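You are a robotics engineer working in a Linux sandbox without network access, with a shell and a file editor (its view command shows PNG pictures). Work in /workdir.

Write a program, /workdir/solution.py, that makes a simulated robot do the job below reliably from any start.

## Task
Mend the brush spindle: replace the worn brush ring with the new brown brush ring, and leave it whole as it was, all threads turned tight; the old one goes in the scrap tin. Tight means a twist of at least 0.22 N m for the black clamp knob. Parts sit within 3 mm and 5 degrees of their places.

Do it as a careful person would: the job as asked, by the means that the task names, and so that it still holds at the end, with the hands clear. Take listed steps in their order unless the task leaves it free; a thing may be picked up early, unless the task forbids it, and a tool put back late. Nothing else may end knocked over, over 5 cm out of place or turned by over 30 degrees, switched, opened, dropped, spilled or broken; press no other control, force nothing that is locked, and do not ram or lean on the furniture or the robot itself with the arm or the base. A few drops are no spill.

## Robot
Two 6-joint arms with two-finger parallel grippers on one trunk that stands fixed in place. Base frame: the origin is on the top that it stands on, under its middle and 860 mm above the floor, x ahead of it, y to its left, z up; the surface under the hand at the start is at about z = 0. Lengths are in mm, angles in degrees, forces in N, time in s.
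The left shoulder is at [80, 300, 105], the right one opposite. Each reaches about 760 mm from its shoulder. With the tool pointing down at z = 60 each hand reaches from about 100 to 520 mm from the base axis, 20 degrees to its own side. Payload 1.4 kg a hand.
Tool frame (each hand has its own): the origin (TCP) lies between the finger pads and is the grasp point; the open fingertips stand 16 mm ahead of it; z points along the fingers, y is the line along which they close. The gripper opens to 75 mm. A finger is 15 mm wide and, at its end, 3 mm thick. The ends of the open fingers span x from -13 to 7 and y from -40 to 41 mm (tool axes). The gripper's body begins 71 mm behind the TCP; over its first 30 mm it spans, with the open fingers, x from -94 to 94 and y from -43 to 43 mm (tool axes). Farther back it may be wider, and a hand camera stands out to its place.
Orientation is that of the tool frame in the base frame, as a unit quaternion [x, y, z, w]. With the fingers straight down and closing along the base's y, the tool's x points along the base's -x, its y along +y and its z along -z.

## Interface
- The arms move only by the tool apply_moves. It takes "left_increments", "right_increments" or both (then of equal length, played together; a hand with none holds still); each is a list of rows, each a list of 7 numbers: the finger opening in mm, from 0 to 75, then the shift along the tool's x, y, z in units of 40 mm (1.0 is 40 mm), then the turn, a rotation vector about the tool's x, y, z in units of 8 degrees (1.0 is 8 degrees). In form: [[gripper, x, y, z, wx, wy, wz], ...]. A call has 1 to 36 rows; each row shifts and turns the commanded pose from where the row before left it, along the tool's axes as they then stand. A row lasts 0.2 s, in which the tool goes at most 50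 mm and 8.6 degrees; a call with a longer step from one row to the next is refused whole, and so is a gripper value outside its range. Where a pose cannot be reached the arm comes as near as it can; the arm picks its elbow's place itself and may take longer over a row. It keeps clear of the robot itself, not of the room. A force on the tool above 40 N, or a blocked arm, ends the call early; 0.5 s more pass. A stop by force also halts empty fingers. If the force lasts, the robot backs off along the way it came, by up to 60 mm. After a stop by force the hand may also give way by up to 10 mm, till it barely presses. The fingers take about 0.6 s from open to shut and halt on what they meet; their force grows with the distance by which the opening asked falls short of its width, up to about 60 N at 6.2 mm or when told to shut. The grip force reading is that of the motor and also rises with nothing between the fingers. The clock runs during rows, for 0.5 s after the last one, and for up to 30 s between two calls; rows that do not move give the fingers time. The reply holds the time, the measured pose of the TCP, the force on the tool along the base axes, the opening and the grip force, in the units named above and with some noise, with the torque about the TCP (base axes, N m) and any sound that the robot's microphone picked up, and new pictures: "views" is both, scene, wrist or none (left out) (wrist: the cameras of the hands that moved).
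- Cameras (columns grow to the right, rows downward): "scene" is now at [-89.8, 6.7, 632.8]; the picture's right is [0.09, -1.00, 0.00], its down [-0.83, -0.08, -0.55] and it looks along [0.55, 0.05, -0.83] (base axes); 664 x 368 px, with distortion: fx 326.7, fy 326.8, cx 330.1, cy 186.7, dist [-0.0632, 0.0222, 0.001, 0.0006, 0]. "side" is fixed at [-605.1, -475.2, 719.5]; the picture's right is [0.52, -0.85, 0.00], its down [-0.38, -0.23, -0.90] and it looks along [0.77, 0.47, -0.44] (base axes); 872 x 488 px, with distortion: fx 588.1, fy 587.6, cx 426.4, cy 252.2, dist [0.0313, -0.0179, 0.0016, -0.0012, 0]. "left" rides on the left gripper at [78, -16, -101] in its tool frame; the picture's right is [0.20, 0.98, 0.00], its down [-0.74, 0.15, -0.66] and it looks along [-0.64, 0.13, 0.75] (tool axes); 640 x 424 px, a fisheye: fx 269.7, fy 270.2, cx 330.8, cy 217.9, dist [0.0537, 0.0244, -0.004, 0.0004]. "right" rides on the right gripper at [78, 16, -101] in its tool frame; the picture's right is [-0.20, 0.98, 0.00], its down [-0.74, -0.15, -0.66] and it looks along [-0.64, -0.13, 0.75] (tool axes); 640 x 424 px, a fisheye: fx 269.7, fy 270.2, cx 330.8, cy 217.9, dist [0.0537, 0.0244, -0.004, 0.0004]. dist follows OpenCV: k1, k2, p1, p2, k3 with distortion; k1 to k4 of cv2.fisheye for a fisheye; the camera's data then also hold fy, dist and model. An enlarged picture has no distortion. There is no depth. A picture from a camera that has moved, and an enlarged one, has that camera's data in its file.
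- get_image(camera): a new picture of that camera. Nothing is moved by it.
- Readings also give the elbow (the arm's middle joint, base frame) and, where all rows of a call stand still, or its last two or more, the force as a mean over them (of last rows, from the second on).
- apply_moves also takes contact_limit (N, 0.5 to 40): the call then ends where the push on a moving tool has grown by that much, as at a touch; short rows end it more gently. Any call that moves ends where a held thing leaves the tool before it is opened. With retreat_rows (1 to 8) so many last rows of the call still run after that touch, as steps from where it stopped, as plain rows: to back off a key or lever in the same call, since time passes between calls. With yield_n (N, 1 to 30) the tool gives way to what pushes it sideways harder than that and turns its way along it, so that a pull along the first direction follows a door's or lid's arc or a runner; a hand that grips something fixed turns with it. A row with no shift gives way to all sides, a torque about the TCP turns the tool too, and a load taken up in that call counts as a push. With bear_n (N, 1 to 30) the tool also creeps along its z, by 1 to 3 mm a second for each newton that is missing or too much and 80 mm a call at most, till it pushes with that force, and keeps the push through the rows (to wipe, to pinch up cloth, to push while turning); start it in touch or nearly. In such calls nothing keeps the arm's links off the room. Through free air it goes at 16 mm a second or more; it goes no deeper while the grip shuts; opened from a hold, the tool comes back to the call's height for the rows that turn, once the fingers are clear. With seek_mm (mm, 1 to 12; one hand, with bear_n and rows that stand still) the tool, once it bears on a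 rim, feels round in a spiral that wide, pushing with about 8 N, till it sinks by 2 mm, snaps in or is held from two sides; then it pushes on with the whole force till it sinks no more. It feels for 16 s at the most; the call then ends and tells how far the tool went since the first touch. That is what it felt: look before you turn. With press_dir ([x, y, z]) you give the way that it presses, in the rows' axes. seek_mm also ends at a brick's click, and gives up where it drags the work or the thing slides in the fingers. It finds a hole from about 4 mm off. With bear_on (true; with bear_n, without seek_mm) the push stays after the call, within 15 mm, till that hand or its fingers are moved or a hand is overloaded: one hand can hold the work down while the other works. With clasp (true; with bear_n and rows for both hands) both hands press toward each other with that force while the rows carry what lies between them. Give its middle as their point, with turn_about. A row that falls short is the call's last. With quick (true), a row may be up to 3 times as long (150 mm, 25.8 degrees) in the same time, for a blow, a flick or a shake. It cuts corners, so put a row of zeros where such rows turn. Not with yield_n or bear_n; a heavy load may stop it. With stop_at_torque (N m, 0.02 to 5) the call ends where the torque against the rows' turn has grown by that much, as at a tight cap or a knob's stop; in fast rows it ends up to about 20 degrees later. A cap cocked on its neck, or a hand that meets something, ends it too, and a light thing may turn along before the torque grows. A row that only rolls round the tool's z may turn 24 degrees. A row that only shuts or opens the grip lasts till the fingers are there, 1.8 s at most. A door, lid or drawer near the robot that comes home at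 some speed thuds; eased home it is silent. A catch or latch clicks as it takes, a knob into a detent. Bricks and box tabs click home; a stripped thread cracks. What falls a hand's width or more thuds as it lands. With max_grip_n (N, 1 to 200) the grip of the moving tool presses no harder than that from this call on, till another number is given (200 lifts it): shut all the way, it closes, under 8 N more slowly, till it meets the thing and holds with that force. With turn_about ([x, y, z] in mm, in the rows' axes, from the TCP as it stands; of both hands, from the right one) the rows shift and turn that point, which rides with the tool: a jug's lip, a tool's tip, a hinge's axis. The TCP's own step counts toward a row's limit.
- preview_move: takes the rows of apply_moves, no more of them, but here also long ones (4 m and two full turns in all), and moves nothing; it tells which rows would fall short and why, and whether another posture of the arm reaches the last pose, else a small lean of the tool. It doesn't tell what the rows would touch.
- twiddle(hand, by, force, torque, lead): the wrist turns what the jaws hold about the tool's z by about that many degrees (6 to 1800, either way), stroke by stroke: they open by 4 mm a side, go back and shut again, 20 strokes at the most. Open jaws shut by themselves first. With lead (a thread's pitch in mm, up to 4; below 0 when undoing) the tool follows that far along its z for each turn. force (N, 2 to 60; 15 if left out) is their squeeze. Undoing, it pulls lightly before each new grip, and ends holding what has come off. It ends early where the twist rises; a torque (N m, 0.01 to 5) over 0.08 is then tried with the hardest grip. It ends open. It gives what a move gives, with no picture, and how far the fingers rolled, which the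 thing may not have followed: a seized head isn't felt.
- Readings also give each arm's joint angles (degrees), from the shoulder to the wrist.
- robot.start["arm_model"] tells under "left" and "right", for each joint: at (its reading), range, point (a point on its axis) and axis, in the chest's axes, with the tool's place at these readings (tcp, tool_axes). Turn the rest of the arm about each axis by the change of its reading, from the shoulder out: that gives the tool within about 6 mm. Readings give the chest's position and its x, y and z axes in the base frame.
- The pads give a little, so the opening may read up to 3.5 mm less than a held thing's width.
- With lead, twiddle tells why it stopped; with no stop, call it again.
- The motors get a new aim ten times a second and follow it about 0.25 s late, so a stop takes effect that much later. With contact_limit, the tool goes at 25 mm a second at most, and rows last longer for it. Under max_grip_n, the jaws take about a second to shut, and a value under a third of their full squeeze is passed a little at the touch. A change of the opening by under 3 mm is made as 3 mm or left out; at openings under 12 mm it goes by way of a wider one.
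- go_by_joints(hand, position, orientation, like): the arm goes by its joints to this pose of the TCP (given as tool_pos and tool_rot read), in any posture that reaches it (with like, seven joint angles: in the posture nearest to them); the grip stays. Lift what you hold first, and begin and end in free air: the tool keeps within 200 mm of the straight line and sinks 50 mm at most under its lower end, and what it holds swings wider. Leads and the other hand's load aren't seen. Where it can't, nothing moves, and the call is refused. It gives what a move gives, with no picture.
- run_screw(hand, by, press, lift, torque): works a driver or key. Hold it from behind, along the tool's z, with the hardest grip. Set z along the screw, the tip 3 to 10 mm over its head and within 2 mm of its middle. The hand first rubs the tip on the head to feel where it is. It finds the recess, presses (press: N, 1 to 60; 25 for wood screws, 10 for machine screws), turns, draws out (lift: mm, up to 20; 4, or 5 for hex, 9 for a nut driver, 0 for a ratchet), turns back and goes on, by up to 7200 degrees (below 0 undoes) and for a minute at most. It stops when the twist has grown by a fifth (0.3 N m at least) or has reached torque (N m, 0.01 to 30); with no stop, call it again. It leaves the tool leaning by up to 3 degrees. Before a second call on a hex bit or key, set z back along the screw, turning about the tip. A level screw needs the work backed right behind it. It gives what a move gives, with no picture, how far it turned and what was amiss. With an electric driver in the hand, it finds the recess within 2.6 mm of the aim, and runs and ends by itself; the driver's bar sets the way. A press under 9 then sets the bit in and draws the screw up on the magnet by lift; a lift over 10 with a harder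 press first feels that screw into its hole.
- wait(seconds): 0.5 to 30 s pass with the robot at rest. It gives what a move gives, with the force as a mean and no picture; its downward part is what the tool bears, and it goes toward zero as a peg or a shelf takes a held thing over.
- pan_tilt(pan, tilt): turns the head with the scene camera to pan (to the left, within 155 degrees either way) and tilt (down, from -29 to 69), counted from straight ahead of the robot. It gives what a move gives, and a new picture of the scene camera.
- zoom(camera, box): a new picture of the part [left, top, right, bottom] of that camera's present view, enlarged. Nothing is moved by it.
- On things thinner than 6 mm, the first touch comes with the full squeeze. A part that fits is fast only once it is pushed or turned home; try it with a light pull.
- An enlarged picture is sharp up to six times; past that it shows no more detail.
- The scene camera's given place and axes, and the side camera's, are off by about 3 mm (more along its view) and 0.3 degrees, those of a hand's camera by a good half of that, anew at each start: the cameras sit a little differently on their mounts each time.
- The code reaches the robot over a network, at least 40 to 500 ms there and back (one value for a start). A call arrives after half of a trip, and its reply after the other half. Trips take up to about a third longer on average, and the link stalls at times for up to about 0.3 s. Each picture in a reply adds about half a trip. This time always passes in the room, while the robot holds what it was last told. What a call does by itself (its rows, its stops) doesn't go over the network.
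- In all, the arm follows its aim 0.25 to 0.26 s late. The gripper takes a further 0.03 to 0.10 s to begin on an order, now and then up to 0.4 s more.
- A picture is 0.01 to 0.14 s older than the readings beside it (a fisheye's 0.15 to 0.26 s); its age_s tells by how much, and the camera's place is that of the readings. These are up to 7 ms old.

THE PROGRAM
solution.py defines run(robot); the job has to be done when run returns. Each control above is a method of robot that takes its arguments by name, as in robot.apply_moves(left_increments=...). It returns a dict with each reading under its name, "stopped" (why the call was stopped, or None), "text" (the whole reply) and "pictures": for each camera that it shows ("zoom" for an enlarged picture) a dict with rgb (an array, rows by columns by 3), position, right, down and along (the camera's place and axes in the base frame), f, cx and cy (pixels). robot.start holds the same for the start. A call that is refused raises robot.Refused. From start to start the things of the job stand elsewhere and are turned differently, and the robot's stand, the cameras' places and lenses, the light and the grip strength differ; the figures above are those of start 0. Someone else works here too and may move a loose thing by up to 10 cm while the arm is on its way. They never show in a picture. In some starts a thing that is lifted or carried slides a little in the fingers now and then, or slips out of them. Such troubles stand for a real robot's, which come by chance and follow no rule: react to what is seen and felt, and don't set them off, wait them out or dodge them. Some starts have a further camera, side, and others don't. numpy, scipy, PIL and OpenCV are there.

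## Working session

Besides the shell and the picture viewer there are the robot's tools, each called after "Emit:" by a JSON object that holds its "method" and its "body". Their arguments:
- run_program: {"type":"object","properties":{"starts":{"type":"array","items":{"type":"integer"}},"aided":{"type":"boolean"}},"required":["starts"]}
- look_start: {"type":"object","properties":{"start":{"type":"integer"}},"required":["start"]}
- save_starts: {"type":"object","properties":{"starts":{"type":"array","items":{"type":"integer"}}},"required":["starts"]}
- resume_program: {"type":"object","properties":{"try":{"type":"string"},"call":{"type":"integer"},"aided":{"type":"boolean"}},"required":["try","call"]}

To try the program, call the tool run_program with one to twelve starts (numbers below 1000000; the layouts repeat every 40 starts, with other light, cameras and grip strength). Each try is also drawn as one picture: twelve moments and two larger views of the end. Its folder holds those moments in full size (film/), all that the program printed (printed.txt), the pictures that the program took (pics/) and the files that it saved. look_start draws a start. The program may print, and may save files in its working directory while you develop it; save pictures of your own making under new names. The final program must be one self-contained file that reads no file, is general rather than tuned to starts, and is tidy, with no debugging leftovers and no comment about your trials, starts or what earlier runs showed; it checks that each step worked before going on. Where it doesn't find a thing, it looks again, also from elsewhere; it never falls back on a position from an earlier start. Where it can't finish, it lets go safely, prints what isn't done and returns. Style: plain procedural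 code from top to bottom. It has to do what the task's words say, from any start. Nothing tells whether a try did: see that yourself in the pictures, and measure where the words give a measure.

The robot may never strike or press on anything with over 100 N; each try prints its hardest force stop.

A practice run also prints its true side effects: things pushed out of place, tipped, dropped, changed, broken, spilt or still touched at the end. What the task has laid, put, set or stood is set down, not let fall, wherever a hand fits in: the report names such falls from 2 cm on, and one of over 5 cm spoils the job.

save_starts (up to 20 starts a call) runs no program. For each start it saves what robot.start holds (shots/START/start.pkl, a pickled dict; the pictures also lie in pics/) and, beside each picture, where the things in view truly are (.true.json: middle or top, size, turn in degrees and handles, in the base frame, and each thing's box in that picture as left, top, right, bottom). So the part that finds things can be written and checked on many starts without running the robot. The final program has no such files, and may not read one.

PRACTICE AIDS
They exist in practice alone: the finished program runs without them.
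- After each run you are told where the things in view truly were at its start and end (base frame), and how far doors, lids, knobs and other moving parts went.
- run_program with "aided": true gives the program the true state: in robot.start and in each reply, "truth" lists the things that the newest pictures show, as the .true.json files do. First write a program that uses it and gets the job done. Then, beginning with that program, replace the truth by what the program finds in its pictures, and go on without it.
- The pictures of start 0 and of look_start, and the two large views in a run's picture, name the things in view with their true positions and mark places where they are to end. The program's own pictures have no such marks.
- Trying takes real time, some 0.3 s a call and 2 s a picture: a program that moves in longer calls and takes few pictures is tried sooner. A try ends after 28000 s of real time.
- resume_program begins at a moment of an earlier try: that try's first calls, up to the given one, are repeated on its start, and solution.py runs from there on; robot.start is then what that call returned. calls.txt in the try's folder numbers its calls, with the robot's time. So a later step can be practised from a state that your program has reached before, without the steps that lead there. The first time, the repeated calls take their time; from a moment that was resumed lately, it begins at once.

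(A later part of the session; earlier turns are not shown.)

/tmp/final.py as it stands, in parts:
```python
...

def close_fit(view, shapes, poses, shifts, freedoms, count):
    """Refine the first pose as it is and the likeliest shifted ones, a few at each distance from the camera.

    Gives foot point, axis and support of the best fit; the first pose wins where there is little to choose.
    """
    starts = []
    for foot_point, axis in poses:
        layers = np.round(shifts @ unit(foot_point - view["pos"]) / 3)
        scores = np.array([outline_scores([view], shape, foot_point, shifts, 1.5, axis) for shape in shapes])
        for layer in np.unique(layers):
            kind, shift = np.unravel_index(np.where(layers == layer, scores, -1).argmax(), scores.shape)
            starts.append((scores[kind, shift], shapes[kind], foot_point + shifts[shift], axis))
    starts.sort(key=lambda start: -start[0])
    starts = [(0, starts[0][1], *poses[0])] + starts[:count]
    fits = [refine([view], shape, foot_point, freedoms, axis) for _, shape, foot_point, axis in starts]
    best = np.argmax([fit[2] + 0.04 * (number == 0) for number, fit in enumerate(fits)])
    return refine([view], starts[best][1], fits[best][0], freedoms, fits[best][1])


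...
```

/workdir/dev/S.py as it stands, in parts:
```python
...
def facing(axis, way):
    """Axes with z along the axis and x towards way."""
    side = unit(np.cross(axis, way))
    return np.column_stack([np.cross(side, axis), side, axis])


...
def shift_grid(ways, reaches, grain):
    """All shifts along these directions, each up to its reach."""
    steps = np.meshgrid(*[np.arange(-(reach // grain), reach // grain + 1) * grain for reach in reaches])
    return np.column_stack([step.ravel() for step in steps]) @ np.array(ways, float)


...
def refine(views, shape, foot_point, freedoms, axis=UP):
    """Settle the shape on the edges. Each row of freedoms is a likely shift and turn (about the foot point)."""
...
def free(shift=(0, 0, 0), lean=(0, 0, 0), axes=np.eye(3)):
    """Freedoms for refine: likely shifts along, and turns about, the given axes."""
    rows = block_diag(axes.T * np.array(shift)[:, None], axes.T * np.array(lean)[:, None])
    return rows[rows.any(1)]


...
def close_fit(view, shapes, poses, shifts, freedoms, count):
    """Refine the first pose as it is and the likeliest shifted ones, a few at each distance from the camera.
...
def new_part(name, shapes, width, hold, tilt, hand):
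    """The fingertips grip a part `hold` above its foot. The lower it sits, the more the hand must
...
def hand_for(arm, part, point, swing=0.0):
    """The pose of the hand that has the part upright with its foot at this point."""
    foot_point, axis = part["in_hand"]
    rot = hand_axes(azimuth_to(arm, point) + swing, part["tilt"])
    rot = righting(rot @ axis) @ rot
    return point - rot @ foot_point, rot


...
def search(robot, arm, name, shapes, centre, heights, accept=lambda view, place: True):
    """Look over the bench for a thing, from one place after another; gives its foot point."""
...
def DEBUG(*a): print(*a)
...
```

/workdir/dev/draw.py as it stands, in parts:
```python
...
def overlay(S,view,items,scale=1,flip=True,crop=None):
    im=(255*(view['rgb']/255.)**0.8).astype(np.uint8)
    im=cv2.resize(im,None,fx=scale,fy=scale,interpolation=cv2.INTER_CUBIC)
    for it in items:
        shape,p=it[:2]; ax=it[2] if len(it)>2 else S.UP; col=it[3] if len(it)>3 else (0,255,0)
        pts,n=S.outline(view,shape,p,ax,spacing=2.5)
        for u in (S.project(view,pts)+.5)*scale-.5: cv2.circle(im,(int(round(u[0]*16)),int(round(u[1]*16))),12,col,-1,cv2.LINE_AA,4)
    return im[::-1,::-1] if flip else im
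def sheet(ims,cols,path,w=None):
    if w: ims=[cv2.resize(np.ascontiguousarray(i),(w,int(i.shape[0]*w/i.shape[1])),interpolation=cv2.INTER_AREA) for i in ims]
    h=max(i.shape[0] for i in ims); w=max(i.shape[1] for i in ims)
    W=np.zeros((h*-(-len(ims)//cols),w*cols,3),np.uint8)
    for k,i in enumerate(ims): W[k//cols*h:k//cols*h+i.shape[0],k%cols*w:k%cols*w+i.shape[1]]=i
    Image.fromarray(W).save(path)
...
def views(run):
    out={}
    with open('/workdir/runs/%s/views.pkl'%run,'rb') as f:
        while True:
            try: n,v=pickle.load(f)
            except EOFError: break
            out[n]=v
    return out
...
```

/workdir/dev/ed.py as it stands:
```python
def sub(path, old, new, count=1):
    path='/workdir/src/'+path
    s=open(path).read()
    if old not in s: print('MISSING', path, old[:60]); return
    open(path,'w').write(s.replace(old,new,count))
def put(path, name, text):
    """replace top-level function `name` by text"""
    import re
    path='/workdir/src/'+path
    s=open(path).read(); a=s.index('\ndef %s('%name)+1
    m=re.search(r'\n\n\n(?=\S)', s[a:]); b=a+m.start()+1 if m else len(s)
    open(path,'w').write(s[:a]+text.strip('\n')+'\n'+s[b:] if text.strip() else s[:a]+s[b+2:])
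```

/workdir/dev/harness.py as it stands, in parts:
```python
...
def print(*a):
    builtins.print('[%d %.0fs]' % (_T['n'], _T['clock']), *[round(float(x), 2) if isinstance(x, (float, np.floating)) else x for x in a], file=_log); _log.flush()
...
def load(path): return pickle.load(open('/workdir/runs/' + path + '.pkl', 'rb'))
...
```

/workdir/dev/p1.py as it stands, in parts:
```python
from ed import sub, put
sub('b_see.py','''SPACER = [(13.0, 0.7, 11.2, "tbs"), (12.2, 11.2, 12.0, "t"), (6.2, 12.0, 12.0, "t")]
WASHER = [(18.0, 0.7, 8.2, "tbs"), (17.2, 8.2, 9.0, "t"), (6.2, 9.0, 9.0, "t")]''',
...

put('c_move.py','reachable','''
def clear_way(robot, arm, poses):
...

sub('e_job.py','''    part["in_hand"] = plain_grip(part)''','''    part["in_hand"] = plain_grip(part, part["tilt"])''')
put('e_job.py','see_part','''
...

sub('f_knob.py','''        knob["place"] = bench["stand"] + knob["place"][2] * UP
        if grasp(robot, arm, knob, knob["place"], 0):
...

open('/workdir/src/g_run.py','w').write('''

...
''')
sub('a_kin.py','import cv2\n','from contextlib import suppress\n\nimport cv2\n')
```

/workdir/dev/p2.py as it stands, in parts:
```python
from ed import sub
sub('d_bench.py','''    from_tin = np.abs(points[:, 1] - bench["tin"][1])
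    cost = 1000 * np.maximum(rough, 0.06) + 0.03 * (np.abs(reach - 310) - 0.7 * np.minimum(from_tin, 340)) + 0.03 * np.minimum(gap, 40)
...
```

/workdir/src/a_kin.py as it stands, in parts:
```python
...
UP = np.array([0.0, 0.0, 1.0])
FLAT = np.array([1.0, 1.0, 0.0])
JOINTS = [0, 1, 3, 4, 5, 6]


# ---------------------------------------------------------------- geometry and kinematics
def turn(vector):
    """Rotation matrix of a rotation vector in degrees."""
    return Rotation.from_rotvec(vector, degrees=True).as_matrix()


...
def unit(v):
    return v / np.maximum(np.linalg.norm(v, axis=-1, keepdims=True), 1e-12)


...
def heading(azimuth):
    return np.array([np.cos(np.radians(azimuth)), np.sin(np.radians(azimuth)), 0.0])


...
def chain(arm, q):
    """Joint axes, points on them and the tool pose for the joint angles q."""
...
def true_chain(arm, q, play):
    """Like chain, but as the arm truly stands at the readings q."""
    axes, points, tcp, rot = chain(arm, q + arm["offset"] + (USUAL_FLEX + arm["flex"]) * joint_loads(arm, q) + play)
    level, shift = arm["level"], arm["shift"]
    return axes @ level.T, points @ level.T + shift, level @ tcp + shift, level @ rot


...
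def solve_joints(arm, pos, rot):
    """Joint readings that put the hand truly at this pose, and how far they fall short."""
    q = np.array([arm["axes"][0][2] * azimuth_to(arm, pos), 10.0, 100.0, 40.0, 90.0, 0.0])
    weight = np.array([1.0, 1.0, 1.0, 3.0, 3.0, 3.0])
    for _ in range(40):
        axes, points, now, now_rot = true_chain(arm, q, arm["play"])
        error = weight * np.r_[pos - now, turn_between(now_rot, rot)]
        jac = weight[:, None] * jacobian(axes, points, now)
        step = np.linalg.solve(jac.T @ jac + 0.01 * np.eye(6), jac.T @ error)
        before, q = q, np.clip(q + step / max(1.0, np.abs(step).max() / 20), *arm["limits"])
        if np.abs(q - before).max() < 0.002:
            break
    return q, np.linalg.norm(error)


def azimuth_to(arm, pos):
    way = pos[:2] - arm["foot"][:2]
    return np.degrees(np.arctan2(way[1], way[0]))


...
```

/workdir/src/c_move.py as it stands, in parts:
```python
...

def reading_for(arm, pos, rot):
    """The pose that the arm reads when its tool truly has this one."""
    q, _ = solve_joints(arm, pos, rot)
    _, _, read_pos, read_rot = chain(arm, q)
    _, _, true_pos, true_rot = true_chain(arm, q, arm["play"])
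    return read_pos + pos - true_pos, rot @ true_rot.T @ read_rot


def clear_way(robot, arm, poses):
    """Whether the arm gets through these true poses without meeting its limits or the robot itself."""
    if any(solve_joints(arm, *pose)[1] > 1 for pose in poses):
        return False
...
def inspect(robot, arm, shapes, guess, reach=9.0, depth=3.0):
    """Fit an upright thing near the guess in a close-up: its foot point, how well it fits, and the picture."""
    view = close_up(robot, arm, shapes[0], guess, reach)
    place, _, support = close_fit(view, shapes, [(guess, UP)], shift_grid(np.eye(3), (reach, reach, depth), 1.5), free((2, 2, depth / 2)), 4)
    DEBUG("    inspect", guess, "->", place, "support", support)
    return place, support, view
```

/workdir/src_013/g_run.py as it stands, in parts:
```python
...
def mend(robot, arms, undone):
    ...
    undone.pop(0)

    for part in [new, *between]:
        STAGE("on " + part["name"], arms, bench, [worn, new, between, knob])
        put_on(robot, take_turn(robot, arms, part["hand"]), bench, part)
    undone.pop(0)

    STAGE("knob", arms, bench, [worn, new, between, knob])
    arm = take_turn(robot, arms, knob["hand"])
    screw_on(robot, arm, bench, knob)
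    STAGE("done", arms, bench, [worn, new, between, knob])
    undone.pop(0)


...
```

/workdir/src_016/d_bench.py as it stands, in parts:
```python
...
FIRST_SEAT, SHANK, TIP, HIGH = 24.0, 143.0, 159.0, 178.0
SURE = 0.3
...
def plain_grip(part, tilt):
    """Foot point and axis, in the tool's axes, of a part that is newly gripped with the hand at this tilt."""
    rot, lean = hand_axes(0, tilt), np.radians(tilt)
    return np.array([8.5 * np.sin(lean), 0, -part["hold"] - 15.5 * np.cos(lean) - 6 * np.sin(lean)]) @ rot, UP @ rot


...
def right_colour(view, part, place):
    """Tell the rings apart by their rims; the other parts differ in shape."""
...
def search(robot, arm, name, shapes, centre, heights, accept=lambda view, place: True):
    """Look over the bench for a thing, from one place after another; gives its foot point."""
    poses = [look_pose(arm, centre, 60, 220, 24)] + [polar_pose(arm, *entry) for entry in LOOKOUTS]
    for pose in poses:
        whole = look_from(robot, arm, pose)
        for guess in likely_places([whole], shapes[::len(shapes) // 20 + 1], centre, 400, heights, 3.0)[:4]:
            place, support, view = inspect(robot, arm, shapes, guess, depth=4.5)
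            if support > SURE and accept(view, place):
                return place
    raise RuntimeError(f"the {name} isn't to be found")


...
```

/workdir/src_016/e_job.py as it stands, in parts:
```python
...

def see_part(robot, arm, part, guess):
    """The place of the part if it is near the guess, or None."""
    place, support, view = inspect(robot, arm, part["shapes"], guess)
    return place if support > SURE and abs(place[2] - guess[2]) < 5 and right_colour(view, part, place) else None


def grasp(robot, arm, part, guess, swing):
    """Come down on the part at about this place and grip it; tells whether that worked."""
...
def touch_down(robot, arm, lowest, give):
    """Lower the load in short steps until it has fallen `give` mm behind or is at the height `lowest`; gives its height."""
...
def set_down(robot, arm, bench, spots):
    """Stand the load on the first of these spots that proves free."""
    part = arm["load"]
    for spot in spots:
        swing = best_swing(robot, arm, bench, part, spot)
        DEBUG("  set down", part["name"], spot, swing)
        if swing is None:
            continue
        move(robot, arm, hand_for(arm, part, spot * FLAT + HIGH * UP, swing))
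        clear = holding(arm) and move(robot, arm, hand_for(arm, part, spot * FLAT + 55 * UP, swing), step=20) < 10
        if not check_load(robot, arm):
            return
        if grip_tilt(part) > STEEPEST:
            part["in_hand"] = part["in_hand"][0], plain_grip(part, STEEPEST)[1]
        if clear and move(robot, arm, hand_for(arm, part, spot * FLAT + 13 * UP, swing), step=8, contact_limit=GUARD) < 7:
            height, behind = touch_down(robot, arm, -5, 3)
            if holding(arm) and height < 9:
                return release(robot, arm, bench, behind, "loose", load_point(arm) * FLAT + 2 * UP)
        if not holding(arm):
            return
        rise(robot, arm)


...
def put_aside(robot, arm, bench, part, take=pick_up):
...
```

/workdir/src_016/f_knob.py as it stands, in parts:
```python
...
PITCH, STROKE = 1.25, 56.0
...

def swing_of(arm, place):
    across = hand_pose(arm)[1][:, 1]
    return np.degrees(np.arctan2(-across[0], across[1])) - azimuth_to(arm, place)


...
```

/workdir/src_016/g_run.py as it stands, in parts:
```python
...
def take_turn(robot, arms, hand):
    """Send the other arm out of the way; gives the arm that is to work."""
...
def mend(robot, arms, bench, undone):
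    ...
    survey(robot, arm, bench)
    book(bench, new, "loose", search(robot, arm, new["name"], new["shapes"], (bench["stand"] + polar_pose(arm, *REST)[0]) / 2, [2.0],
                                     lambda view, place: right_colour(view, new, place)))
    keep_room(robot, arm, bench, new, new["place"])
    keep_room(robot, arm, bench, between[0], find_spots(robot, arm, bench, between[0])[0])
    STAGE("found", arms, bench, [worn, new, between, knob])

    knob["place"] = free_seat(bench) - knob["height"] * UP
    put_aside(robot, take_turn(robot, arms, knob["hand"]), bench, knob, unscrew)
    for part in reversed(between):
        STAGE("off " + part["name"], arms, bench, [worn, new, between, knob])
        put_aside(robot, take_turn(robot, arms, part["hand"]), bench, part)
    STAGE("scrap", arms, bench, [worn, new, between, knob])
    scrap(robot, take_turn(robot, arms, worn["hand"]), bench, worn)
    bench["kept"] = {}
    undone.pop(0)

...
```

```bash
cd /workdir; python3 - <<'E'
import sys,pickle,glob,re; sys.path.insert(0,'dev')
import numpy as np, S
np.set_printoptions(precision=1,suppress=True,linewidth=200)
for d in sorted(glob.glob('runs/01[356]_*')):
    st=sorted(glob.glob(d+'/state_*'))[0]
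    arms,bench,parts=pickle.load(open(st,'rb')); a=arms['left']; k=S.new_part("clamp knob", S.KNOBS, 36, 4, 12, "left")
    a['limits']=a['limits']+np.array([[-20],[20]])
    row=[]
    for z in (150,159,171,178):
        row.append(max(S.solve_joints(a,*S.hand_for(a,k,bench['stand']+z*S.UP,sw))[0][3] for sw in (-56,0,56)))
    qs=[S.solve_joints(a,*S.hand_for(a,k,bench['stand']+178*S.UP,sw))[0] for sw in (-56,0,56)]
    print(d[5:],bench['stand'][:2],'offs L',a['offset'][3:],'R',arms['right']['offset'][3:],'q4',np.array(row),'by swing',np.array(qs)[:,3])
E
grep -E "^(117|118|119|731|732|733|734) " runs/016_start17/trace.txt | cut -c1-330
```

```text
013_start3 [294.2  77.2] offs L [ 0.3 -2.6  1.3] R [0.8 0.1 0.6] q4 [81.1 83.4 86.4 88.2] by swing [88.2 82.5 87.9]
013_start5 [292.9 127.6] offs L [ 0.8 -1.   0.7] R [3.1 0.3 4. ] q4 [79.4 81.6 84.5 86.2] by swing [86.2 80.7 86. ]
013_start6 [289.   75.6] offs L [ 4.6 -1.4  2.1] R [-0.1 -2.1 -1.5] q4 [77.3 79.5 82.6 84.4] by swing [84.4 78.8 84.2]
013_start7 [293.3  76.3] offs L [ 2.3 -0.2 -0.7] R [-2.9  0.1 -1.4] q4 [79.  81.2 84.2 86. ] by swing [86.  80.3 85.7]
013_start8 [294.2  75.5] offs L [ 1.7  0.9 -2.2] R [-1.1  0.  -0.5] q4 [79.4 81.6 84.5 86.3] by swing [86.3 80.7 86. ]
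013_start9 [296.3  76. ] offs L [0.  0.6 0.3] R [1.3 1.7 3.2] q4 [81.  83.2 86.2 88. ] by swing [88.  82.4 87.9]
015_start12 [294.5  75.5] offs L [-2.4 -0.5  0.8] R [ 3.  -1.8  0.5] q4 [83.8 86.1 89.1 91. ] by swing [91.  85.3 90.8]
015_start13 [295.4  75.4] offs L [1.8 0.1 1.5] R [-0.1  1.1  1.1] q4 [79.2 81.4 84.4 86.2] by swing [86.2 80.5 85.9]
015_start14 [290.2  76.7] offs L [ 0.9 -2.3 -0.3] R [-0.7  1.8  4.7] q4 [80.2 82.4 85.4 87.2] by swing [87.2 81.6 87. ]
015_start15 [294.6  74.9] offs L [-1.6 -0.6  1.5] R [-3.1  0.7  0.8] q4 [82.2 84.4 87.4 89.3] by swing [89.3 83.6 89.1]
015_start16 [292.7  75.6] offs L [ 0.1 -1.1 -3.7] R [-0.3 -0.6  0.1] q4 [81.  83.2 86.2 88. ] by swing [88.  82.3 87.7]
015_start5 [294.2 125.1] offs L [ 0.8 -1.   0.7] R [3.2 0.4 4.1] q4 [79.4 81.5 84.4 86.1] by swing [86.1 80.6 85.9]
015_start6 [296.4  73.4] offs L [ 4.4 -1.3  2.1] R [ 0.1 -2.1 -1.5] q4 [76.8 79.  82.  83.8] by swing [83.8 78.2 83.7]
015_start8 [294.4  75.2] offs L [ 1.3  0.9 -2.2] R [-1.   0.  -0.6] q4 [79.5 81.7 84.7 86.5] by swing [86.5 80.8 86.2]
016_start17 [291.6  75.8] offs L [-3.7 -2.1  0.7] R [0.9 1.6 2.7] q4 [85.  87.2 90.3 92.2] by swing [92.2 86.4 91.8]
016_start18 [296.   75.8] offs L [2.8 0.7 4.7] R [ 2.3 -1.3 -0.7] q4 [78.1 80.3 83.3 85.1] by swing [85.1 79.5 85. ]
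016_start19 [294.1  76.3] offs L [ 1.3 -1.9  0.2] R [-0.7 -0.9 -0.3] q4 [79.7 81.9 85.  86.8] by swing [86.8 81.1 86.6]
016_start20 [291.1  76.2] offs L [ 4.2 -1.7 -1.3] R [-1.4 -0.7 -1.7] q4 [77.  79.1 82.1 83.9] by swing [83.9 78.1 83.4]
016_start21 [295.5  75. ] offs L [ 1.9 -0.2  1.8] R [ 0.7 -0.   2. ] q4 [79.4 81.6 84.6 86.4] by swing [86.4 80.8 86.2]
016_start22 [295.   74.6] offs L [-0.   0.8 -0.9] R [ 0.5 -0.   1.1] q4 [81.1 83.3 86.3 88.1] by swing [88.1 82.4 87.9]
016_start23 [292.1  74.5] offs L [-0.4 -1.8 -3.6] R [3.7 0.7 0.9] q4 [81.1 83.3 86.4 88.2] by swing [88.2 82.5 87.9]
016_start24 [292.7  76.2] offs L [-4.8 -2.1  1.4] R [-0.5  1.1 -1.8] q4 [86.2 88.5 91.6 93.4] by swing [93.4 87.6 93.1]
117 apply_moves left {'left_increments': 3} t 179.3 wall 3.4 [297.0, 84.4, 173.8] F [0.5, 0.0, 0.1] M [0.07, 0.0, 0.02] w 55.9 0.1 q [41.6, 13.9, 0.0, 76.7, 85.2, 100.5, 52.4] []
118 apply_moves left {'left_increments': 3} t 180.3 wall 1.3 [296.5, 85.2, 186.4] F [-0.9, 0.1, -0.9] M [-0.03, -0.04, -0.01] w 55.9 0.2 q [41.5, 13.9, 0.0, 73.6, 87.7, 100.5, 52.4] ['left hand out of reach, approached as far as the arm can: row 2 (row 2: joint 4 at its end (1 is at the shoulder); short by 8.0 mm and 0.0 degrees
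119 apply_moves left {'left_increments': 2} t 181.1 wall 0.8 [297.3, 85.1, 188.2] F [-1.0, 0.7, -1.3] M [0.0, 0.01, -0.01] w 55.9 0.1 q [41.5, 14.0, 0.0, 73.1, 87.9, 100.5, 52.3] ['left hand out of reach, approached as far as the arm can: row 1 (row 1: joint 4 at its end (1 is at the shoulder); short by 8.0 mm and 1.0 degrees)']
731 apply_moves left {'left_increments': 1} t 956.4 wall 6.6 [300.4, 86.1, 178.7] F [1.0, -1.4, 1.8] M [0.07, 0.06, 0.05] w 33.7 50.8 q [43.1, 14.2, 0.0, 75.1, 86.7, 80.3, -55.9] []
732 apply_moves left {'left_increments': 3} t 957.7 wall 3.4 [299.8, 86.2, 177.4] F [-0.4, -0.5, 0.4] M [-0.01, 0.01, 0.0] w 55.5 0.0 q [43.2, 14.2, 0.0, 75.4, 86.5, 80.5, -55.9] []
733 apply_moves left {'left_increments': 3} t 958.7 wall 1.4 [300.0, 86.4, 183.2] F [0.0, 0.7, -0.7] M [0.02, 0.01, -0.01] w 55.5 0.1 q [43.2, 14.2, 0.0, 74.1, 87.6, 80.5, -55.9] ['left hand out of reach, approached as far as the arm can: row 2 (row 2: joint 4 at its end (1 is at the shoulder); short by 11.0 mm and 1.0 degrees)'
734 apply_moves left {'left_increments': 2} t 959.5 wall 1.0 [300.0, 86.7, 183.9] F [-0.7, 0.6, -0.9] M [0.01, 0.03, 0.01] w 55.5 0.1 q [43.1, 14.2, 0.0, 73.9, 87.7, 80.5, -55.9] ['left hand out of reach, approached as far as the arm can: row 1 (row 1: joint 4 at its end (1 is at the shoulder); short by 11.0 mm and 0.0 degrees)'
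```

```bash
cd /workdir; python3 - <<'E'
import sys,pickle,glob,re; sys.path.insert(0,'dev')
import numpy as np, S
np.set_printoptions(precision=1,suppress=True,linewidth=200)
for d in sorted(glob.glob('runs/01[56]_*')):
    arms,bench,parts=pickle.load(open(sorted(glob.glob(d+'/state_*'))[0],'rb'))
    Q={'left':[],'right':[]}
    for l in open(d+'/trace.txt'):
        m=re.match(r'(\d+) apply_moves (\w+) .* q \[(.*?)\]',l)
        if m: Q[m.group(2)].append([int(m.group(1))]+[float(x) for x in m.group(3).split(',')])
    s=d[5:]
    for h in Q:
        q=np.array(Q[h]); i=q[:,5].argmax(); o=arms[h]['offset'][3]
        s+='  %s max q4 %.1f true %.1f (call %d) J3 %.0f..%.0f J5 %.0f..%.0f'%(h,q[i,5],q[i,5]+o,q[i,0],q[:,4].min(),q[:,4].max(),q[:,6].min(),q[:,6].max())
    print(s)
a=arms['right']; a['limits']=a['limits']+np.array([[-20],[20]]); a['offset'][:]=0
for st in ([295,75,0],[245,125,0],[295,125,0]):
    for name,sh,w,hold,tilt in (('felt',S.FELT,32,22,30),('black',S.BRUSH,32,22,33),('upsp',S.SPACER,26,3,30)):
        k=S.new_part(name,[sh],w,hold,tilt,'right')
        print(st,name,[round(S.solve_joints(a,*S.hand_for(a,k,np.array(st)+z*S.UP,0))[0][3],1) for z in (162,178)])
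E
python3 - <<'E'
import pickle,glob,collections
c=collections.Counter()
import json
for f in glob.glob('/workdir/shots/*/pics/*.true.json')+glob.glob('/workdir/shots/*/*.true.json'):
    t=json.load(open(f)); t=t if isinstance(t,list) else t.get('things',t)
    for x in t:
        if 'stand' in x['name'] and 'centre' in x: c[(f.split('/')[3],tuple(x['centre'][:2]))]+=1
by=collections.defaultdict(list)
for (s,p) in c: by[p].append(s)
for p in by: print(p,sorted(by[p],key=lambda s:int(''.join(ch for ch in s if ch.isdigit()))))
E
```

```text
015_start12  left max q4 87.9 true 85.5 (call 154) J3 69..156 J5 75..103  right max q4 79.3 true 82.3 (call 45) J3 56..157 J5 75..119
015_start13  left max q4 86.3 true 88.1 (call 212) J3 71..159 J5 75..102  right max q4 80.7 true 80.6 (call 266) J3 46..161 J5 75..106
015_start14  left max q4 87.5 true 88.4 (call 217) J3 68..157 J5 75..105  right max q4 80.7 true 80.0 (call 308) J3 53..161 J5 70..116
015_start15  left max q4 87.9 true 86.3 (call 119) J3 70..156 J5 75..103  right max q4 83.2 true 80.1 (call 350) J3 52..156 J5 74..102
015_start16  left max q4 87.7 true 87.8 (call 725) J3 71..157 J5 75..104  right max q4 80.9 true 80.6 (call 272) J3 47..160 J5 75..104
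015_start5  left max q4 87.5 true 88.3 (call 220) J3 54..159 J5 75..110  right max q4 85.3 true 88.5 (call 462) J3 27..160 J5 53..102
015_start6  left max q4 83.7 true 88.1 (call 732) J3 72..159 J5 75..104  right max q4 80.5 true 80.6 (call 336) J3 53..158 J5 75..105
015_start8  left max q4 85.9 true 87.2 (call 215) J3 69..158 J5 75..102  right max q4 81.9 true 80.9 (call 310) J3 52..163 J5 75..103
016_start17  left max q4 88.1 true 84.4 (call 758) J3 71..155 J5 75..104  right max q4 79.4 true 80.3 (call 83) J3 37..163 J5 75..103
016_start18  left max q4 84.6 true 87.4 (call 760) J3 45..158 J5 74..102  right max q4 79.0 true 81.3 (call 45) J3 54..157 J5 75..128
016_start19  left max q4 86.6 true 87.9 (call 720) J3 72..158 J5 75..104  right max q4 80.9 true 80.2 (call 310) J3 54..161 J5 63..114
016_start20  left max q4 84.3 true 88.5 (call 220) J3 48..159 J5 75..104  right max q4 81.4 true 80.0 (call 388) J3 54..157 J5 74..131
016_start21  left max q4 86.5 true 88.4 (call 718) J3 69..159 J5 75..102  right max q4 79.9 true 80.6 (call 83) J3 54..158 J5 75..103
016_start22  left max q4 87.6 true 87.6 (call 728) J3 68..157 J5 75..102  right max q4 79.7 true 80.2 (call 274) J3 50..161 J5 75..103
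016_start23  left max q4 87.7 true 87.3 (call 189) J3 70..158 J5 75..104  right max q4 78.9 true 82.6 (call 45) J3 56..160 J5 65..117
016_start24  left max q4 88.2 true 83.4 (call 174) J3 70..156 J5 75..105  right max q4 80.9 true 80.4 (call 386) J3 46..151 J5 75..125
[295, 75, 0] felt [np.float64(64.0), np.float64(68.5)]
[295, 75, 0] black [np.float64(58.6), np.float64(62.8)]
[295, 75, 0] upsp [np.float64(59.0), np.float64(63.2)]
[245, 125, 0] felt [np.float64(66.5), np.float64(71.6)]
[245, 125, 0] black [np.float64(60.5), np.float64(65.1)]
[245, 125, 0] upsp [np.float64(61.1), np.float64(65.6)]
[295, 125, 0] felt [np.float64(70.9), np.float64(77.7)]
[295, 125, 0] black [np.float64(63.7), np.float64(69.0)]
[295, 125, 0] upsp [np.float64(64.6), np.float64(69.8)]
(295.0, 75.0) ['0', '2', '3', '4', '6', '7', '8', '9', '10', '11', '12', '13', '14', '15', '16', '17', '18', '19', '20', '21', '22', '23', '24', '25', '26', '28', '29', '30', '32', '34', '36', '37', '38', '39']
(245.0, 125.0) ['1', '27', '31', '33', '35']
(295.0, 125.0) ['5']
```

```bash
cd /workdir/dev; python3 - <<'E'
from ed import *
sub('a_kin.py','''JOINTS = [0, 1, 3, 4, 5, 6]
''','''JOINTS = [0, 1, 3, 4, 5, 6]
WRIST = 3
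''')
sub('a_kin.py','''    """Joint readings that put the hand truly at this pose, and how far they fall short."""
''','''    """Joint readings that put the hand truly at this pose, and how far they fall short. The wrist's end stop is left aside."""
    low, high = arm["limits"][0], arm["limits"][1] + 30 * np.eye(6)[WRIST]
''')
sub('a_kin.py','''np.abs(step).max() / 20), *arm["limits"])''','''np.abs(step).max() / 20), low, high)''')
sub('a_kin.py','''def azimuth_to(arm, pos):''','''def wrist_excess(arm, q):
    """By how much the wrist would be too near its end stop, as it reads or as it truly stands."""
    return q[WRIST] + max(arm["offset"][WRIST], 0) + 1.5 - arm["limits"][1][WRIST]


def azimuth_to(arm, pos):''')
put('c_move.py','reading_for','''
def reading_for(arm, pos, rot):
    """The pose that the arm reads when its tool truly has this one. Where the wrist can't bend so far, the hand leans out."""
    q, _ = solve_joints(arm, pos, rot)
    if wrist_excess(arm, q) > 0:
        rot = turn(wrist_excess(arm, q) * heading(azimuth_to(arm, pos) - 90)) @ rot
        q, _ = solve_joints(arm, pos, rot)
    _, _, read_pos, read_rot = chain(arm, q)
    _, _, true_pos, true_rot = true_chain(arm, q, arm["play"])
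    return read_pos + pos - true_pos, rot @ true_rot.T @ read_rot
''')
sub('f_knob.py','''def swing_of(arm, place):''','''def choose_tilt(arm, bench, knob):
    """Tilt the hand just so far that the wrist can follow whole strokes at the spindle's tip."""
    for tilt in range(knob["tilt"], 25):
        knob["tilt"], knob["in_hand"] = tilt, plain_grip(knob, tilt)
        ends = [hand_for(arm, knob, bench["stand"] + (TIP + 2) * UP, swing) for swing in (-STROKE, STROKE)]
        if all(wrist_excess(arm, solve_joints(arm, *pose)[0]) <= 0 for pose in ends):
            break
    DEBUG("knob tilt", knob["tilt"])


def swing_of(arm, place):''')
sub('g_run.py','''    put_aside(robot, take_turn(robot, arms, knob["hand"]), bench, knob, unscrew)''','''    arm = take_turn(robot, arms, knob["hand"])
    choose_tilt(arm, bench, knob)
    put_aside(robot, arm, bench, knob, unscrew)''')
put('e_job.py','see_part','''
def see_part(robot, arm, part, guess):
    """The place of the part if it is near the guess, or None. The farther off it is, the better it must fit."""
    place, support, view = inspect(robot, arm, part["shapes"], guess)
    fits = support > SURE + 0.015 * np.linalg.norm(place - guess) and abs(place[2] - guess[2]) < 5
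    return place if fits and right_colour(view, part, place) else None
''')
sub('d_bench.py','''            place, support, view = inspect(robot, arm, shapes, guess, depth=4.5)
''','''            sight = (guess - whole["pos"]) / (guess - whole["pos"])[2]
            fits = [inspect(robot, arm, shapes, guess + (height - guess[2]) * sight, depth=4.5) for height in heights]
            place, support, view = max(fits, key=lambda fit: fit[1])
''')
sub('e_job.py','touch_down(robot, arm, -5, 3)','touch_down(robot, arm, -6, 4)')
E
cd /workdir; dev/build.sh dev/harness.py; python3 - <<'E'
import sys,pickle,glob; sys.path.insert(0,'dev')
import numpy as np, S, draw
np.set_printoptions(precision=1,suppress=True,linewidth=200)
for r in ('015_start12','016_start17','016_start20','016_start24','015_start5'):
    arms,bench,parts=pickle.load(open(sorted(glob.glob('runs/'+r+'/state_*'))[0],'rb')); a=arms['left']; k=parts[3]
    S.choose_tilt(a,bench,k)
    for z,sw in ((178,56),(178,0),(171,56)):
        p,rot=S.hand_for(a,k,bench['stand']+z*S.UP,sw); rp,rr=S.reading_for(a,p,rot)
        b=dict(a,offset=a['offset']*0,flex=-S.USUAL_FLEX,play=a['play']*0,level=np.eye(3),shift=np.zeros(3))
        print('  ',r,z,sw,S.solve_joints(a,p,rot)[0][3].round(1),'-> reading q4',S.solve_joints(b,rp,rr)[0][3].round(1),'offset',a['offset'][3].round(1))
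V=draw.views('016_start18')
for n,g in ((695,[484.78,116.01,12]),(708,[486.7,115.43,12])):
    v=draw.dec(V[n]); g=np.array(g); s=(g-v['pos'])/(g-v['pos'])[2]
    for h in (2,12):
        print(n,h,S.close_fit(v,[S.WASHER],[(g+(h-12)*s,S.UP)],S.shift_grid(np.eye(3),(9,9,4.5),1.5),S.free((2,2,2.25)),4)[::2])
E
```

```text
knob tilt 13
   015_start12 178 56 90.1 -> reading q4 85.3 offset -2.4
   015_start12 178 0 83.9 -> reading q4 83.9 offset -2.4
   015_start12 171 56 88.3 -> reading q4 85.9 offset -2.4
knob tilt 14
   016_start17 178 56 90.4 -> reading q4 85.2 offset -3.7
   016_start17 178 0 83.7 -> reading q4 83.7 offset -3.7
   016_start17 171 56 88.6 -> reading q4 85.8 offset -3.7
knob tilt 12
   016_start20 178 56 83.4 -> reading q4 82.1 offset 4.2
   016_start20 178 0 78.1 -> reading q4 78.1 offset 4.2
   016_start20 171 56 81.6 -> reading q4 81.6 offset 4.2
knob tilt 16
   016_start24 178 56 90.4 -> reading q4 85.2 offset -4.8
   016_start24 178 0 82.3 -> reading q4 82.3 offset -4.8
   016_start24 171 56 88.6 -> reading q4 85.8 offset -4.8
knob tilt 12
   015_start5 178 56 85.9 -> reading q4 85.7 offset 0.8
   015_start5 178 0 80.6 -> reading q4 80.6 offset 0.8
   015_start5 171 56 84.2 -> reading q4 84.2 offset 0.8
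695 2 (array([493.9, 114.5,   2.9]), np.float64(0.5563481039706927))
695 12 (array([489.7, 115.4,   7.4]), np.float64(0.5329504739986786))
708 2 (array([492.2, 115. ,   5.9]), np.float64(0.5268024886982117))
708 12 (array([491.9, 115. ,   6.4]), np.float64(0.5354324968539186))
```

```bash
cd /workdir; python3 - <<'E'
import sys,pickle,glob; sys.path.insert(0,'dev')
import numpy as np, S, draw
np.set_printoptions(precision=1,suppress=True,linewidth=200)
V=draw.views('016_start18'); ims=[]
for n,g in ((695,[493.9,114.5,2.9]),(700,[493.8,114,1.6]),(708,[492.2,115,5.9])):
    v=draw.dec(V[n]); g=np.array(g); s=(g-v['pos'])/(g-v['pos'])[2]; print(n,v['pos'],s)
    res=[]
    for h in (-8,-6,-4,-2,0,2,4,6):
        c=g+4.5*S.UP; p=c+(h+4.5-c[2])*s-4.5*S.UP
        f=S.refine([v],S.WASHER,p,S.free((2,2,0.01))); res.append(f); print('   ',h,f[0],round(f[2],2))
    b=max(res,key=lambda f:f[2])
    ims.append(draw.overlay(S,v,[(S.WASHER,b[0])]))
    ims.append(draw.overlay(S,v,[(S.WASHER,res[3][0])]))
draw.sheet(ims,2,'view/a.png',w=520)
E
```

```text
695 [267.1 179.2 281. ] [-0.8  0.2  1. ]
    -8 [503.1 111.4  -8. ] 0.53
    -6 [501.5 111.9  -6. ] 0.66
    -4 [499.9 112.4  -4. ] 0.78
    -2 [498.3 112.9  -2. ] 0.76
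    0 [496.4 113.7   0. ] 0.52
    2 [494.6 114.3   2. ] 0.56
    4 [492.9 114.7   4. ] 0.54
    6 [491.  115.2   6. ] 0.49
700 [377.6 150.7 127.4] [-0.9  0.3  1. ]
    -8 [502.8 110.8  -8. ] 0.36
    -6 [501.3 111.3  -6. ] 0.4
    -4 [499.7 111.9  -4. ] 0.56
    -2 [498.  112.5  -2. ] 0.83
    0 [495.8 113.4   0. ] 0.59
    2 [493.4 114.1   2. ] 0.5
    4 [491.4 114.6   4. ] 0.45
    6 [489.7 115.1   6. ] 0.33
708 [327.2 171.4 282.4] [-0.6  0.2  1. ]
    -8 [501.1 111.6  -8. ] 0.45
    -6 [498.9 112.2  -6. ] 0.34
    -4 [497.7 112.7  -4. ] 0.36
    -2 [496.8 113.1  -2. ] 0.38
    0 [495.7 113.5   0. ] 0.43
    2 [494.7 114.1   2. ] 0.46
    4 [493.5 114.6   4. ] 0.49
    6 [492.1 115.    6. ] 0.53
```

View /workdir/view/a.png

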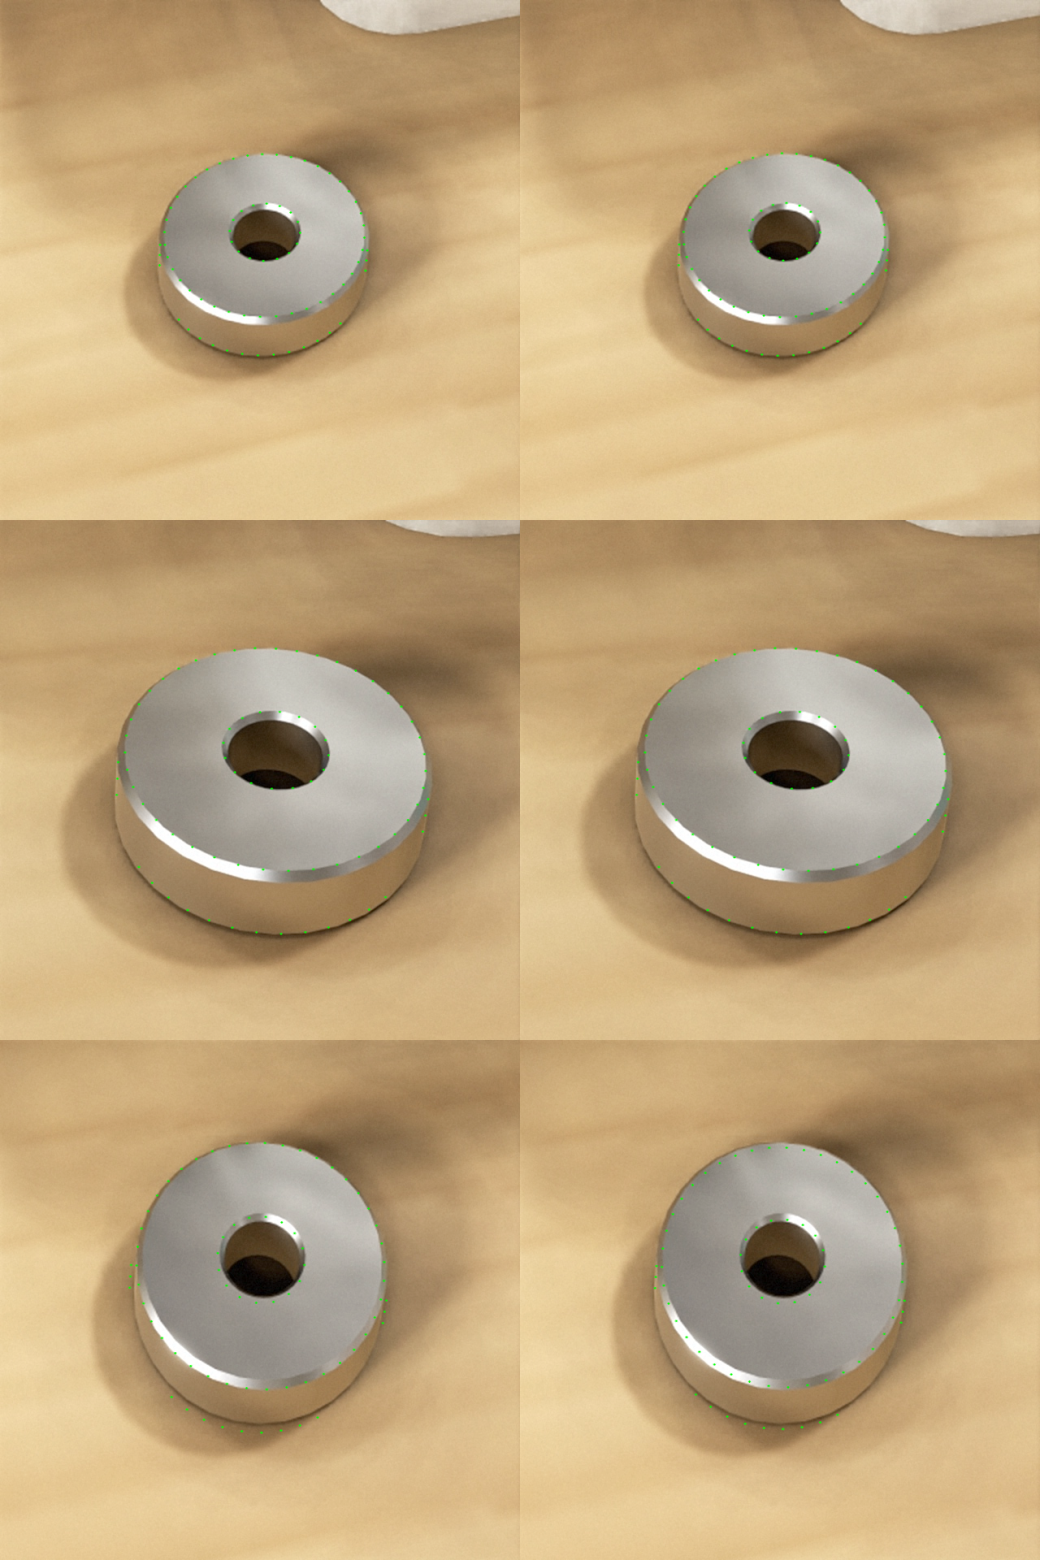

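```bash
cd /workdir; cat > dev/t_polish.py <<'E'
import sys,pickle,glob,re,time; sys.path.insert(0,'/workdir/dev')
import numpy as np, S, draw
np.set_printoptions(precision=1,suppress=True,linewidth=200)
SH={'washer':[S.WASHER],'spacer':[S.SPACER],'felt':[S.FELT],'ring':[S.BRUSH],'knob':S.KNOBS}
def polish(view,shape,fit,freedoms):
    for _ in range(2):
        sight=S.unit(fit[0]-view['pos']); up=S.facing(sight,S.UP)[:,0]
        others=[S.refine([view],shape,fit[0]+a*sight+b*up,freedoms,fit[1]) for a,b in ((-4,0),(4,0),(0,-1),(0,1),(4,1),(4,-1))]
        best=max(others,key=lambda f:f[2])
        if best[2]<fit[2]+0.04: break
        fit=best
    return fit
tot=0; T=0
for d in sorted(glob.glob('/workdir/runs/'+sys.argv[1]+'*')):
    run=d.split('/')[-1]; V=draw.views(run); name=None
    for l in open(d+'/log.txt'):
        m=re.search(r'(grasp|set down) (\w+ \w+|washer)',l)
        if m: name=m.group(2)
        m=re.search(r'\[(\d+) .*inspect \[(.*?)\] -> \[(.*?)\] support ([-.\d]+)',l)
        if m and name and 'knob' not in name:
            g,p=[np.array(m.group(i).split(),float) for i in (2,3)]; n=int(m.group(1)); sup=float(m.group(4))
            if abs(g[2])<0.015 or sup<0.33: continue
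            shape=[v for k,v in SH.items() if k in name][0][0]; v=draw.dec(V[n]); fr=S.free((2,2,1.5))
            f0=S.refine([v],shape,p,fr); t=time.time(); f=polish(v,shape,f0,fr); T+=time.time()-t; tot+=1
            if f[2]>f0[2]+0.01: print(run,n,name,p,round(f0[2],2),'->',f[0],round(f[2],2),[t[0] for t in draw.tr(v,name.split()[-1] if 'ring' not in name else name.split()[0])])
print(tot,T/tot)
E
python3 dev/t_polish.py 016 & python3 dev/t_polish.py 015; wait
```

```text
016_start17 587 upper spacer [ 354.8 -183.3    4.3] 0.66 -> [ 355.9 -183.     3.5] 0.72 [[295.0, 75.0, 61.0], [361.0, -184.0, 10.0]]
016_start18 541 lower spacer [296.1  76.6  54.4] 0.57 -> [296.8  77.4  54. ] 0.65 [[295.0, 76.0, 61.0], [420.0, -199.0, 10.0]]
016_start18 695 washer [489.7 115.4   7.3] 0.52 -> [499.1 112.6  -3. ] 0.79 [[497.0, 111.0, 5.0]]
016_start18 700 washer [493.8 114.    1.6] 0.55 -> [497.9 112.5  -1.9] 0.83 [[497.0, 111.0, 5.0]]
016_start18 708 washer [491.9 115.    6.3] 0.53 -> [498.2 112.7  -3. ] 0.74 [[497.0, 111.0, 5.0]]
016_start18 713 washer [493.9 114.3   1.4] 0.56 -> [498.1 112.8  -2.2] 0.84 [[497.0, 111.0, 5.0]]
016_start22 321 upper spacer [294.5  74.5  97.8] 0.58 -> [295.2  75.4  97.1] 0.62 [[295.0, 75.0, 61.0], [295.0, 75.0, 104.0]]
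016_start22 342 upper spacer [ 289.1 -114.8    3.9] 0.75 -> [ 289.6 -114.5    3.4] 0.79 [[295.0, 75.0, 61.0], [289.0, -114.0, 10.0]]
016_start22 546 lower spacer [295.3  74.6  55. ] 0.55 -> [296.3  75.8  54.4] 0.61 [[295.0, 75.0, 61.0], [289.0, -114.0, 10.0]]
016_start24 509 lower spacer [ 335.  -107.5    4.4] 0.73 -> [ 336.1 -106.9    3.8] 0.8 [[339.0, -108.0, 10.0], [292.0, -144.0, 10.0]]
016_start24 545 lower spacer [293.1  77.1  54.8] 0.59 -> [293.5  77.6  54.5] 0.65 [[295.0, 76.0, 61.0], [292.0, -144.0, 10.0]]
016_start24 594 upper spacer [ 288.5 -142.4    4.3] 0.72 -> [ 289.2 -142.     3.7] 0.77 [[295.0, 75.0, 61.0], [292.0, -144.0, 10.0]]
196 0.08023127001159046
015_start12 594 upper spacer [ 302.5 -145.3    4.5] 0.73 -> [ 303.2 -144.9    3.9] 0.78 [[295.0, 75.0, 61.0], [301.0, -146.0, 10.0]]
015_start14 343 upper spacer [ 266.  -121.8    4.1] 0.76 -> [ 266.2 -121.5    3.8] 0.82 [[273.0, -124.0, 10.0]]
015_start14 522 lower spacer [221.9 -88.8   4.6] 0.69 -> [223.  -88.6   4.1] 0.75 [[229.0, -92.0, 10.0], [273.0, -125.0, 10.0]]
015_start14 558 lower spacer [289.7  76.4  55.3] 0.58 -> [291.   78.   54.5] 0.63 [[295.0, 75.0, 61.0], [273.0, -125.0, 10.0]]
015_start14 607 upper spacer [ 266.3 -122.2    4.2] 0.74 -> [ 266.8 -121.9    3.7] 0.8 [[295.0, 75.0, 61.0], [273.0, -125.0, 10.0]]
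015_start15 550 lower spacer [294.3  74.4  55.5] 0.56 -> [295.4  75.7  54.8] 0.63 [[295.0, 75.0, 61.0], [289.0, -97.0, 10.0]]
015_start16 411 lower spacer [ 267.6 -158.4    3.9] 0.73 -> [ 268.4 -158.     3.5] 0.79 [[269.0, -159.0, 10.0], [277.0, -107.0, 10.0]]
015_start16 499 lower spacer [ 266.9 -158.8    4. ] 0.71 -> [ 268.2 -158.1    3.4] 0.78 [[269.0, -159.0, 10.0], [278.0, -107.0, 10.0]]
015_start8 322 upper spacer [293.9  75.7  97.6] 0.59 -> [294.6  76.6  96.8] 0.64 [[295.0, 75.0, 61.0], [295.0, 75.0, 104.0]]
015_start8 546 lower spacer [294.3  75.1  54.6] 0.54 -> [295.6  76.8  53.9] 0.59 [[295.0, 76.0, 61.0], [362.0, -95.0, 10.0]]
015_start8 641 upper spacer [294.4  75.5  97.6] 0.57 -> [295.2  76.4  96.6] 0.62 [[295.0, 76.0, 61.0], [295.0, 75.0, 104.0]]
203 0.08272125450848358
```

```bash
cd /workdir/dev; python3 - <<'E'
from ed import *
sub('b_see.py','''    return refine([view], starts[best][1], fits[best][0], freedoms, fits[best][1])
''','''    return hop(view, starts[best][1], refine([view], starts[best][1], fits[best][0], freedoms, fits[best][1]), freedoms)
''')
sub('b_see.py','''def close_fit(view,''','''def hop(view, shape, fit, freedoms):
    """A fit may hang on the wrong edge of a chamfer: try beside it and along the sight for a clearly better one."""
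    foot_point, axis, support = fit
    ways = facing(unit(foot_point - view["pos"]), UP)
    shifts = ((0, 0, -4), (0, 0, 4), (-1, 0, 0), (1, 0, 0), (1, 0, 4), (-1, 0, 4))
    best = max((refine([view], shape, foot_point + ways @ shift, freedoms, axis) for shift in shifts), key=lambda other: other[2])
    DEBUG("    HOP", foot_point, support, best[0], best[2]) if best[2] > support + 0.1 else 0
    return hop(view, shape, best, freedoms) if best[2] > support + 0.1 else fit


def close_fit(view,''')
E
cd /workdir; dev/build.sh dev/harness.py; python3 - <<'E'
import sys,pickle,glob; sys.path.insert(0,'dev')
import numpy as np, S, draw
np.set_printoptions(precision=1,suppress=True,linewidth=200)
V=draw.views('016_start18')
for n,g in ((695,[484.78,116.01,12]),(708,[486.7,115.43,12])):
    v=draw.dec(V[n]); g=np.array(g); s=(g-v['pos'])/(g-v['pos'])[2]
    for h in (2,12):
        print(n,h,S.close_fit(v,[S.WASHER],[(g+(h-12)*s,S.UP)],S.shift_grid(np.eye(3),(9,9,4.5),1.5),S.free((2,2,2.25)),4)[::2])
for n in (692,705):
    v=draw.dec(V[n]); print(S.close_fit(v,[S.WASHER],[(np.array([295.8,76.3,141]),S.UP)],S.shift_grid(np.eye(3),(9,9,3),1.5),S.free((2,2,1.5)),4)[::2])
E
python3 dev/final.py /tmp/final.py
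```

```text
    HOP [493.9 114.5   2.9] 0.5563481039706927 [498.5 112.8  -2.3] 0.764395786460653
695 2 (array([498.5, 112.8,  -2.3]), np.float64(0.764395786460653))
    HOP [489.7 115.4   7.4] 0.5329504739986786 [497.1 113.3  -0.4] 0.6658599416577922
    HOP [497.1 113.3  -0.4] 0.6658599416577922 [499.4 112.6  -3.3] 0.7938879474921955
695 12 (array([499.4, 112.6,  -3.3]), np.float64(0.7938879474921955))
    HOP [492.2 115.    5.9] 0.5268024886982117 [497.2 113.1  -1.1] 0.673579761059477
708 2 (array([497.2, 113.1,  -1.1]), np.float64(0.673579761059477))
    HOP [491.9 115.    6.4] 0.5354324968539186 [497.1 113.1  -1. ] 0.6648326991500175
708 12 (array([497.1, 113.1,  -1. ]), np.float64(0.6648326991500175))
(array([288.9,  80. , 140.1]), np.float64(0.2945541846137097))
(array([289.2,  80. , 140. ]), np.float64(0.28836295467057455))
1466 lines; longest 150
```

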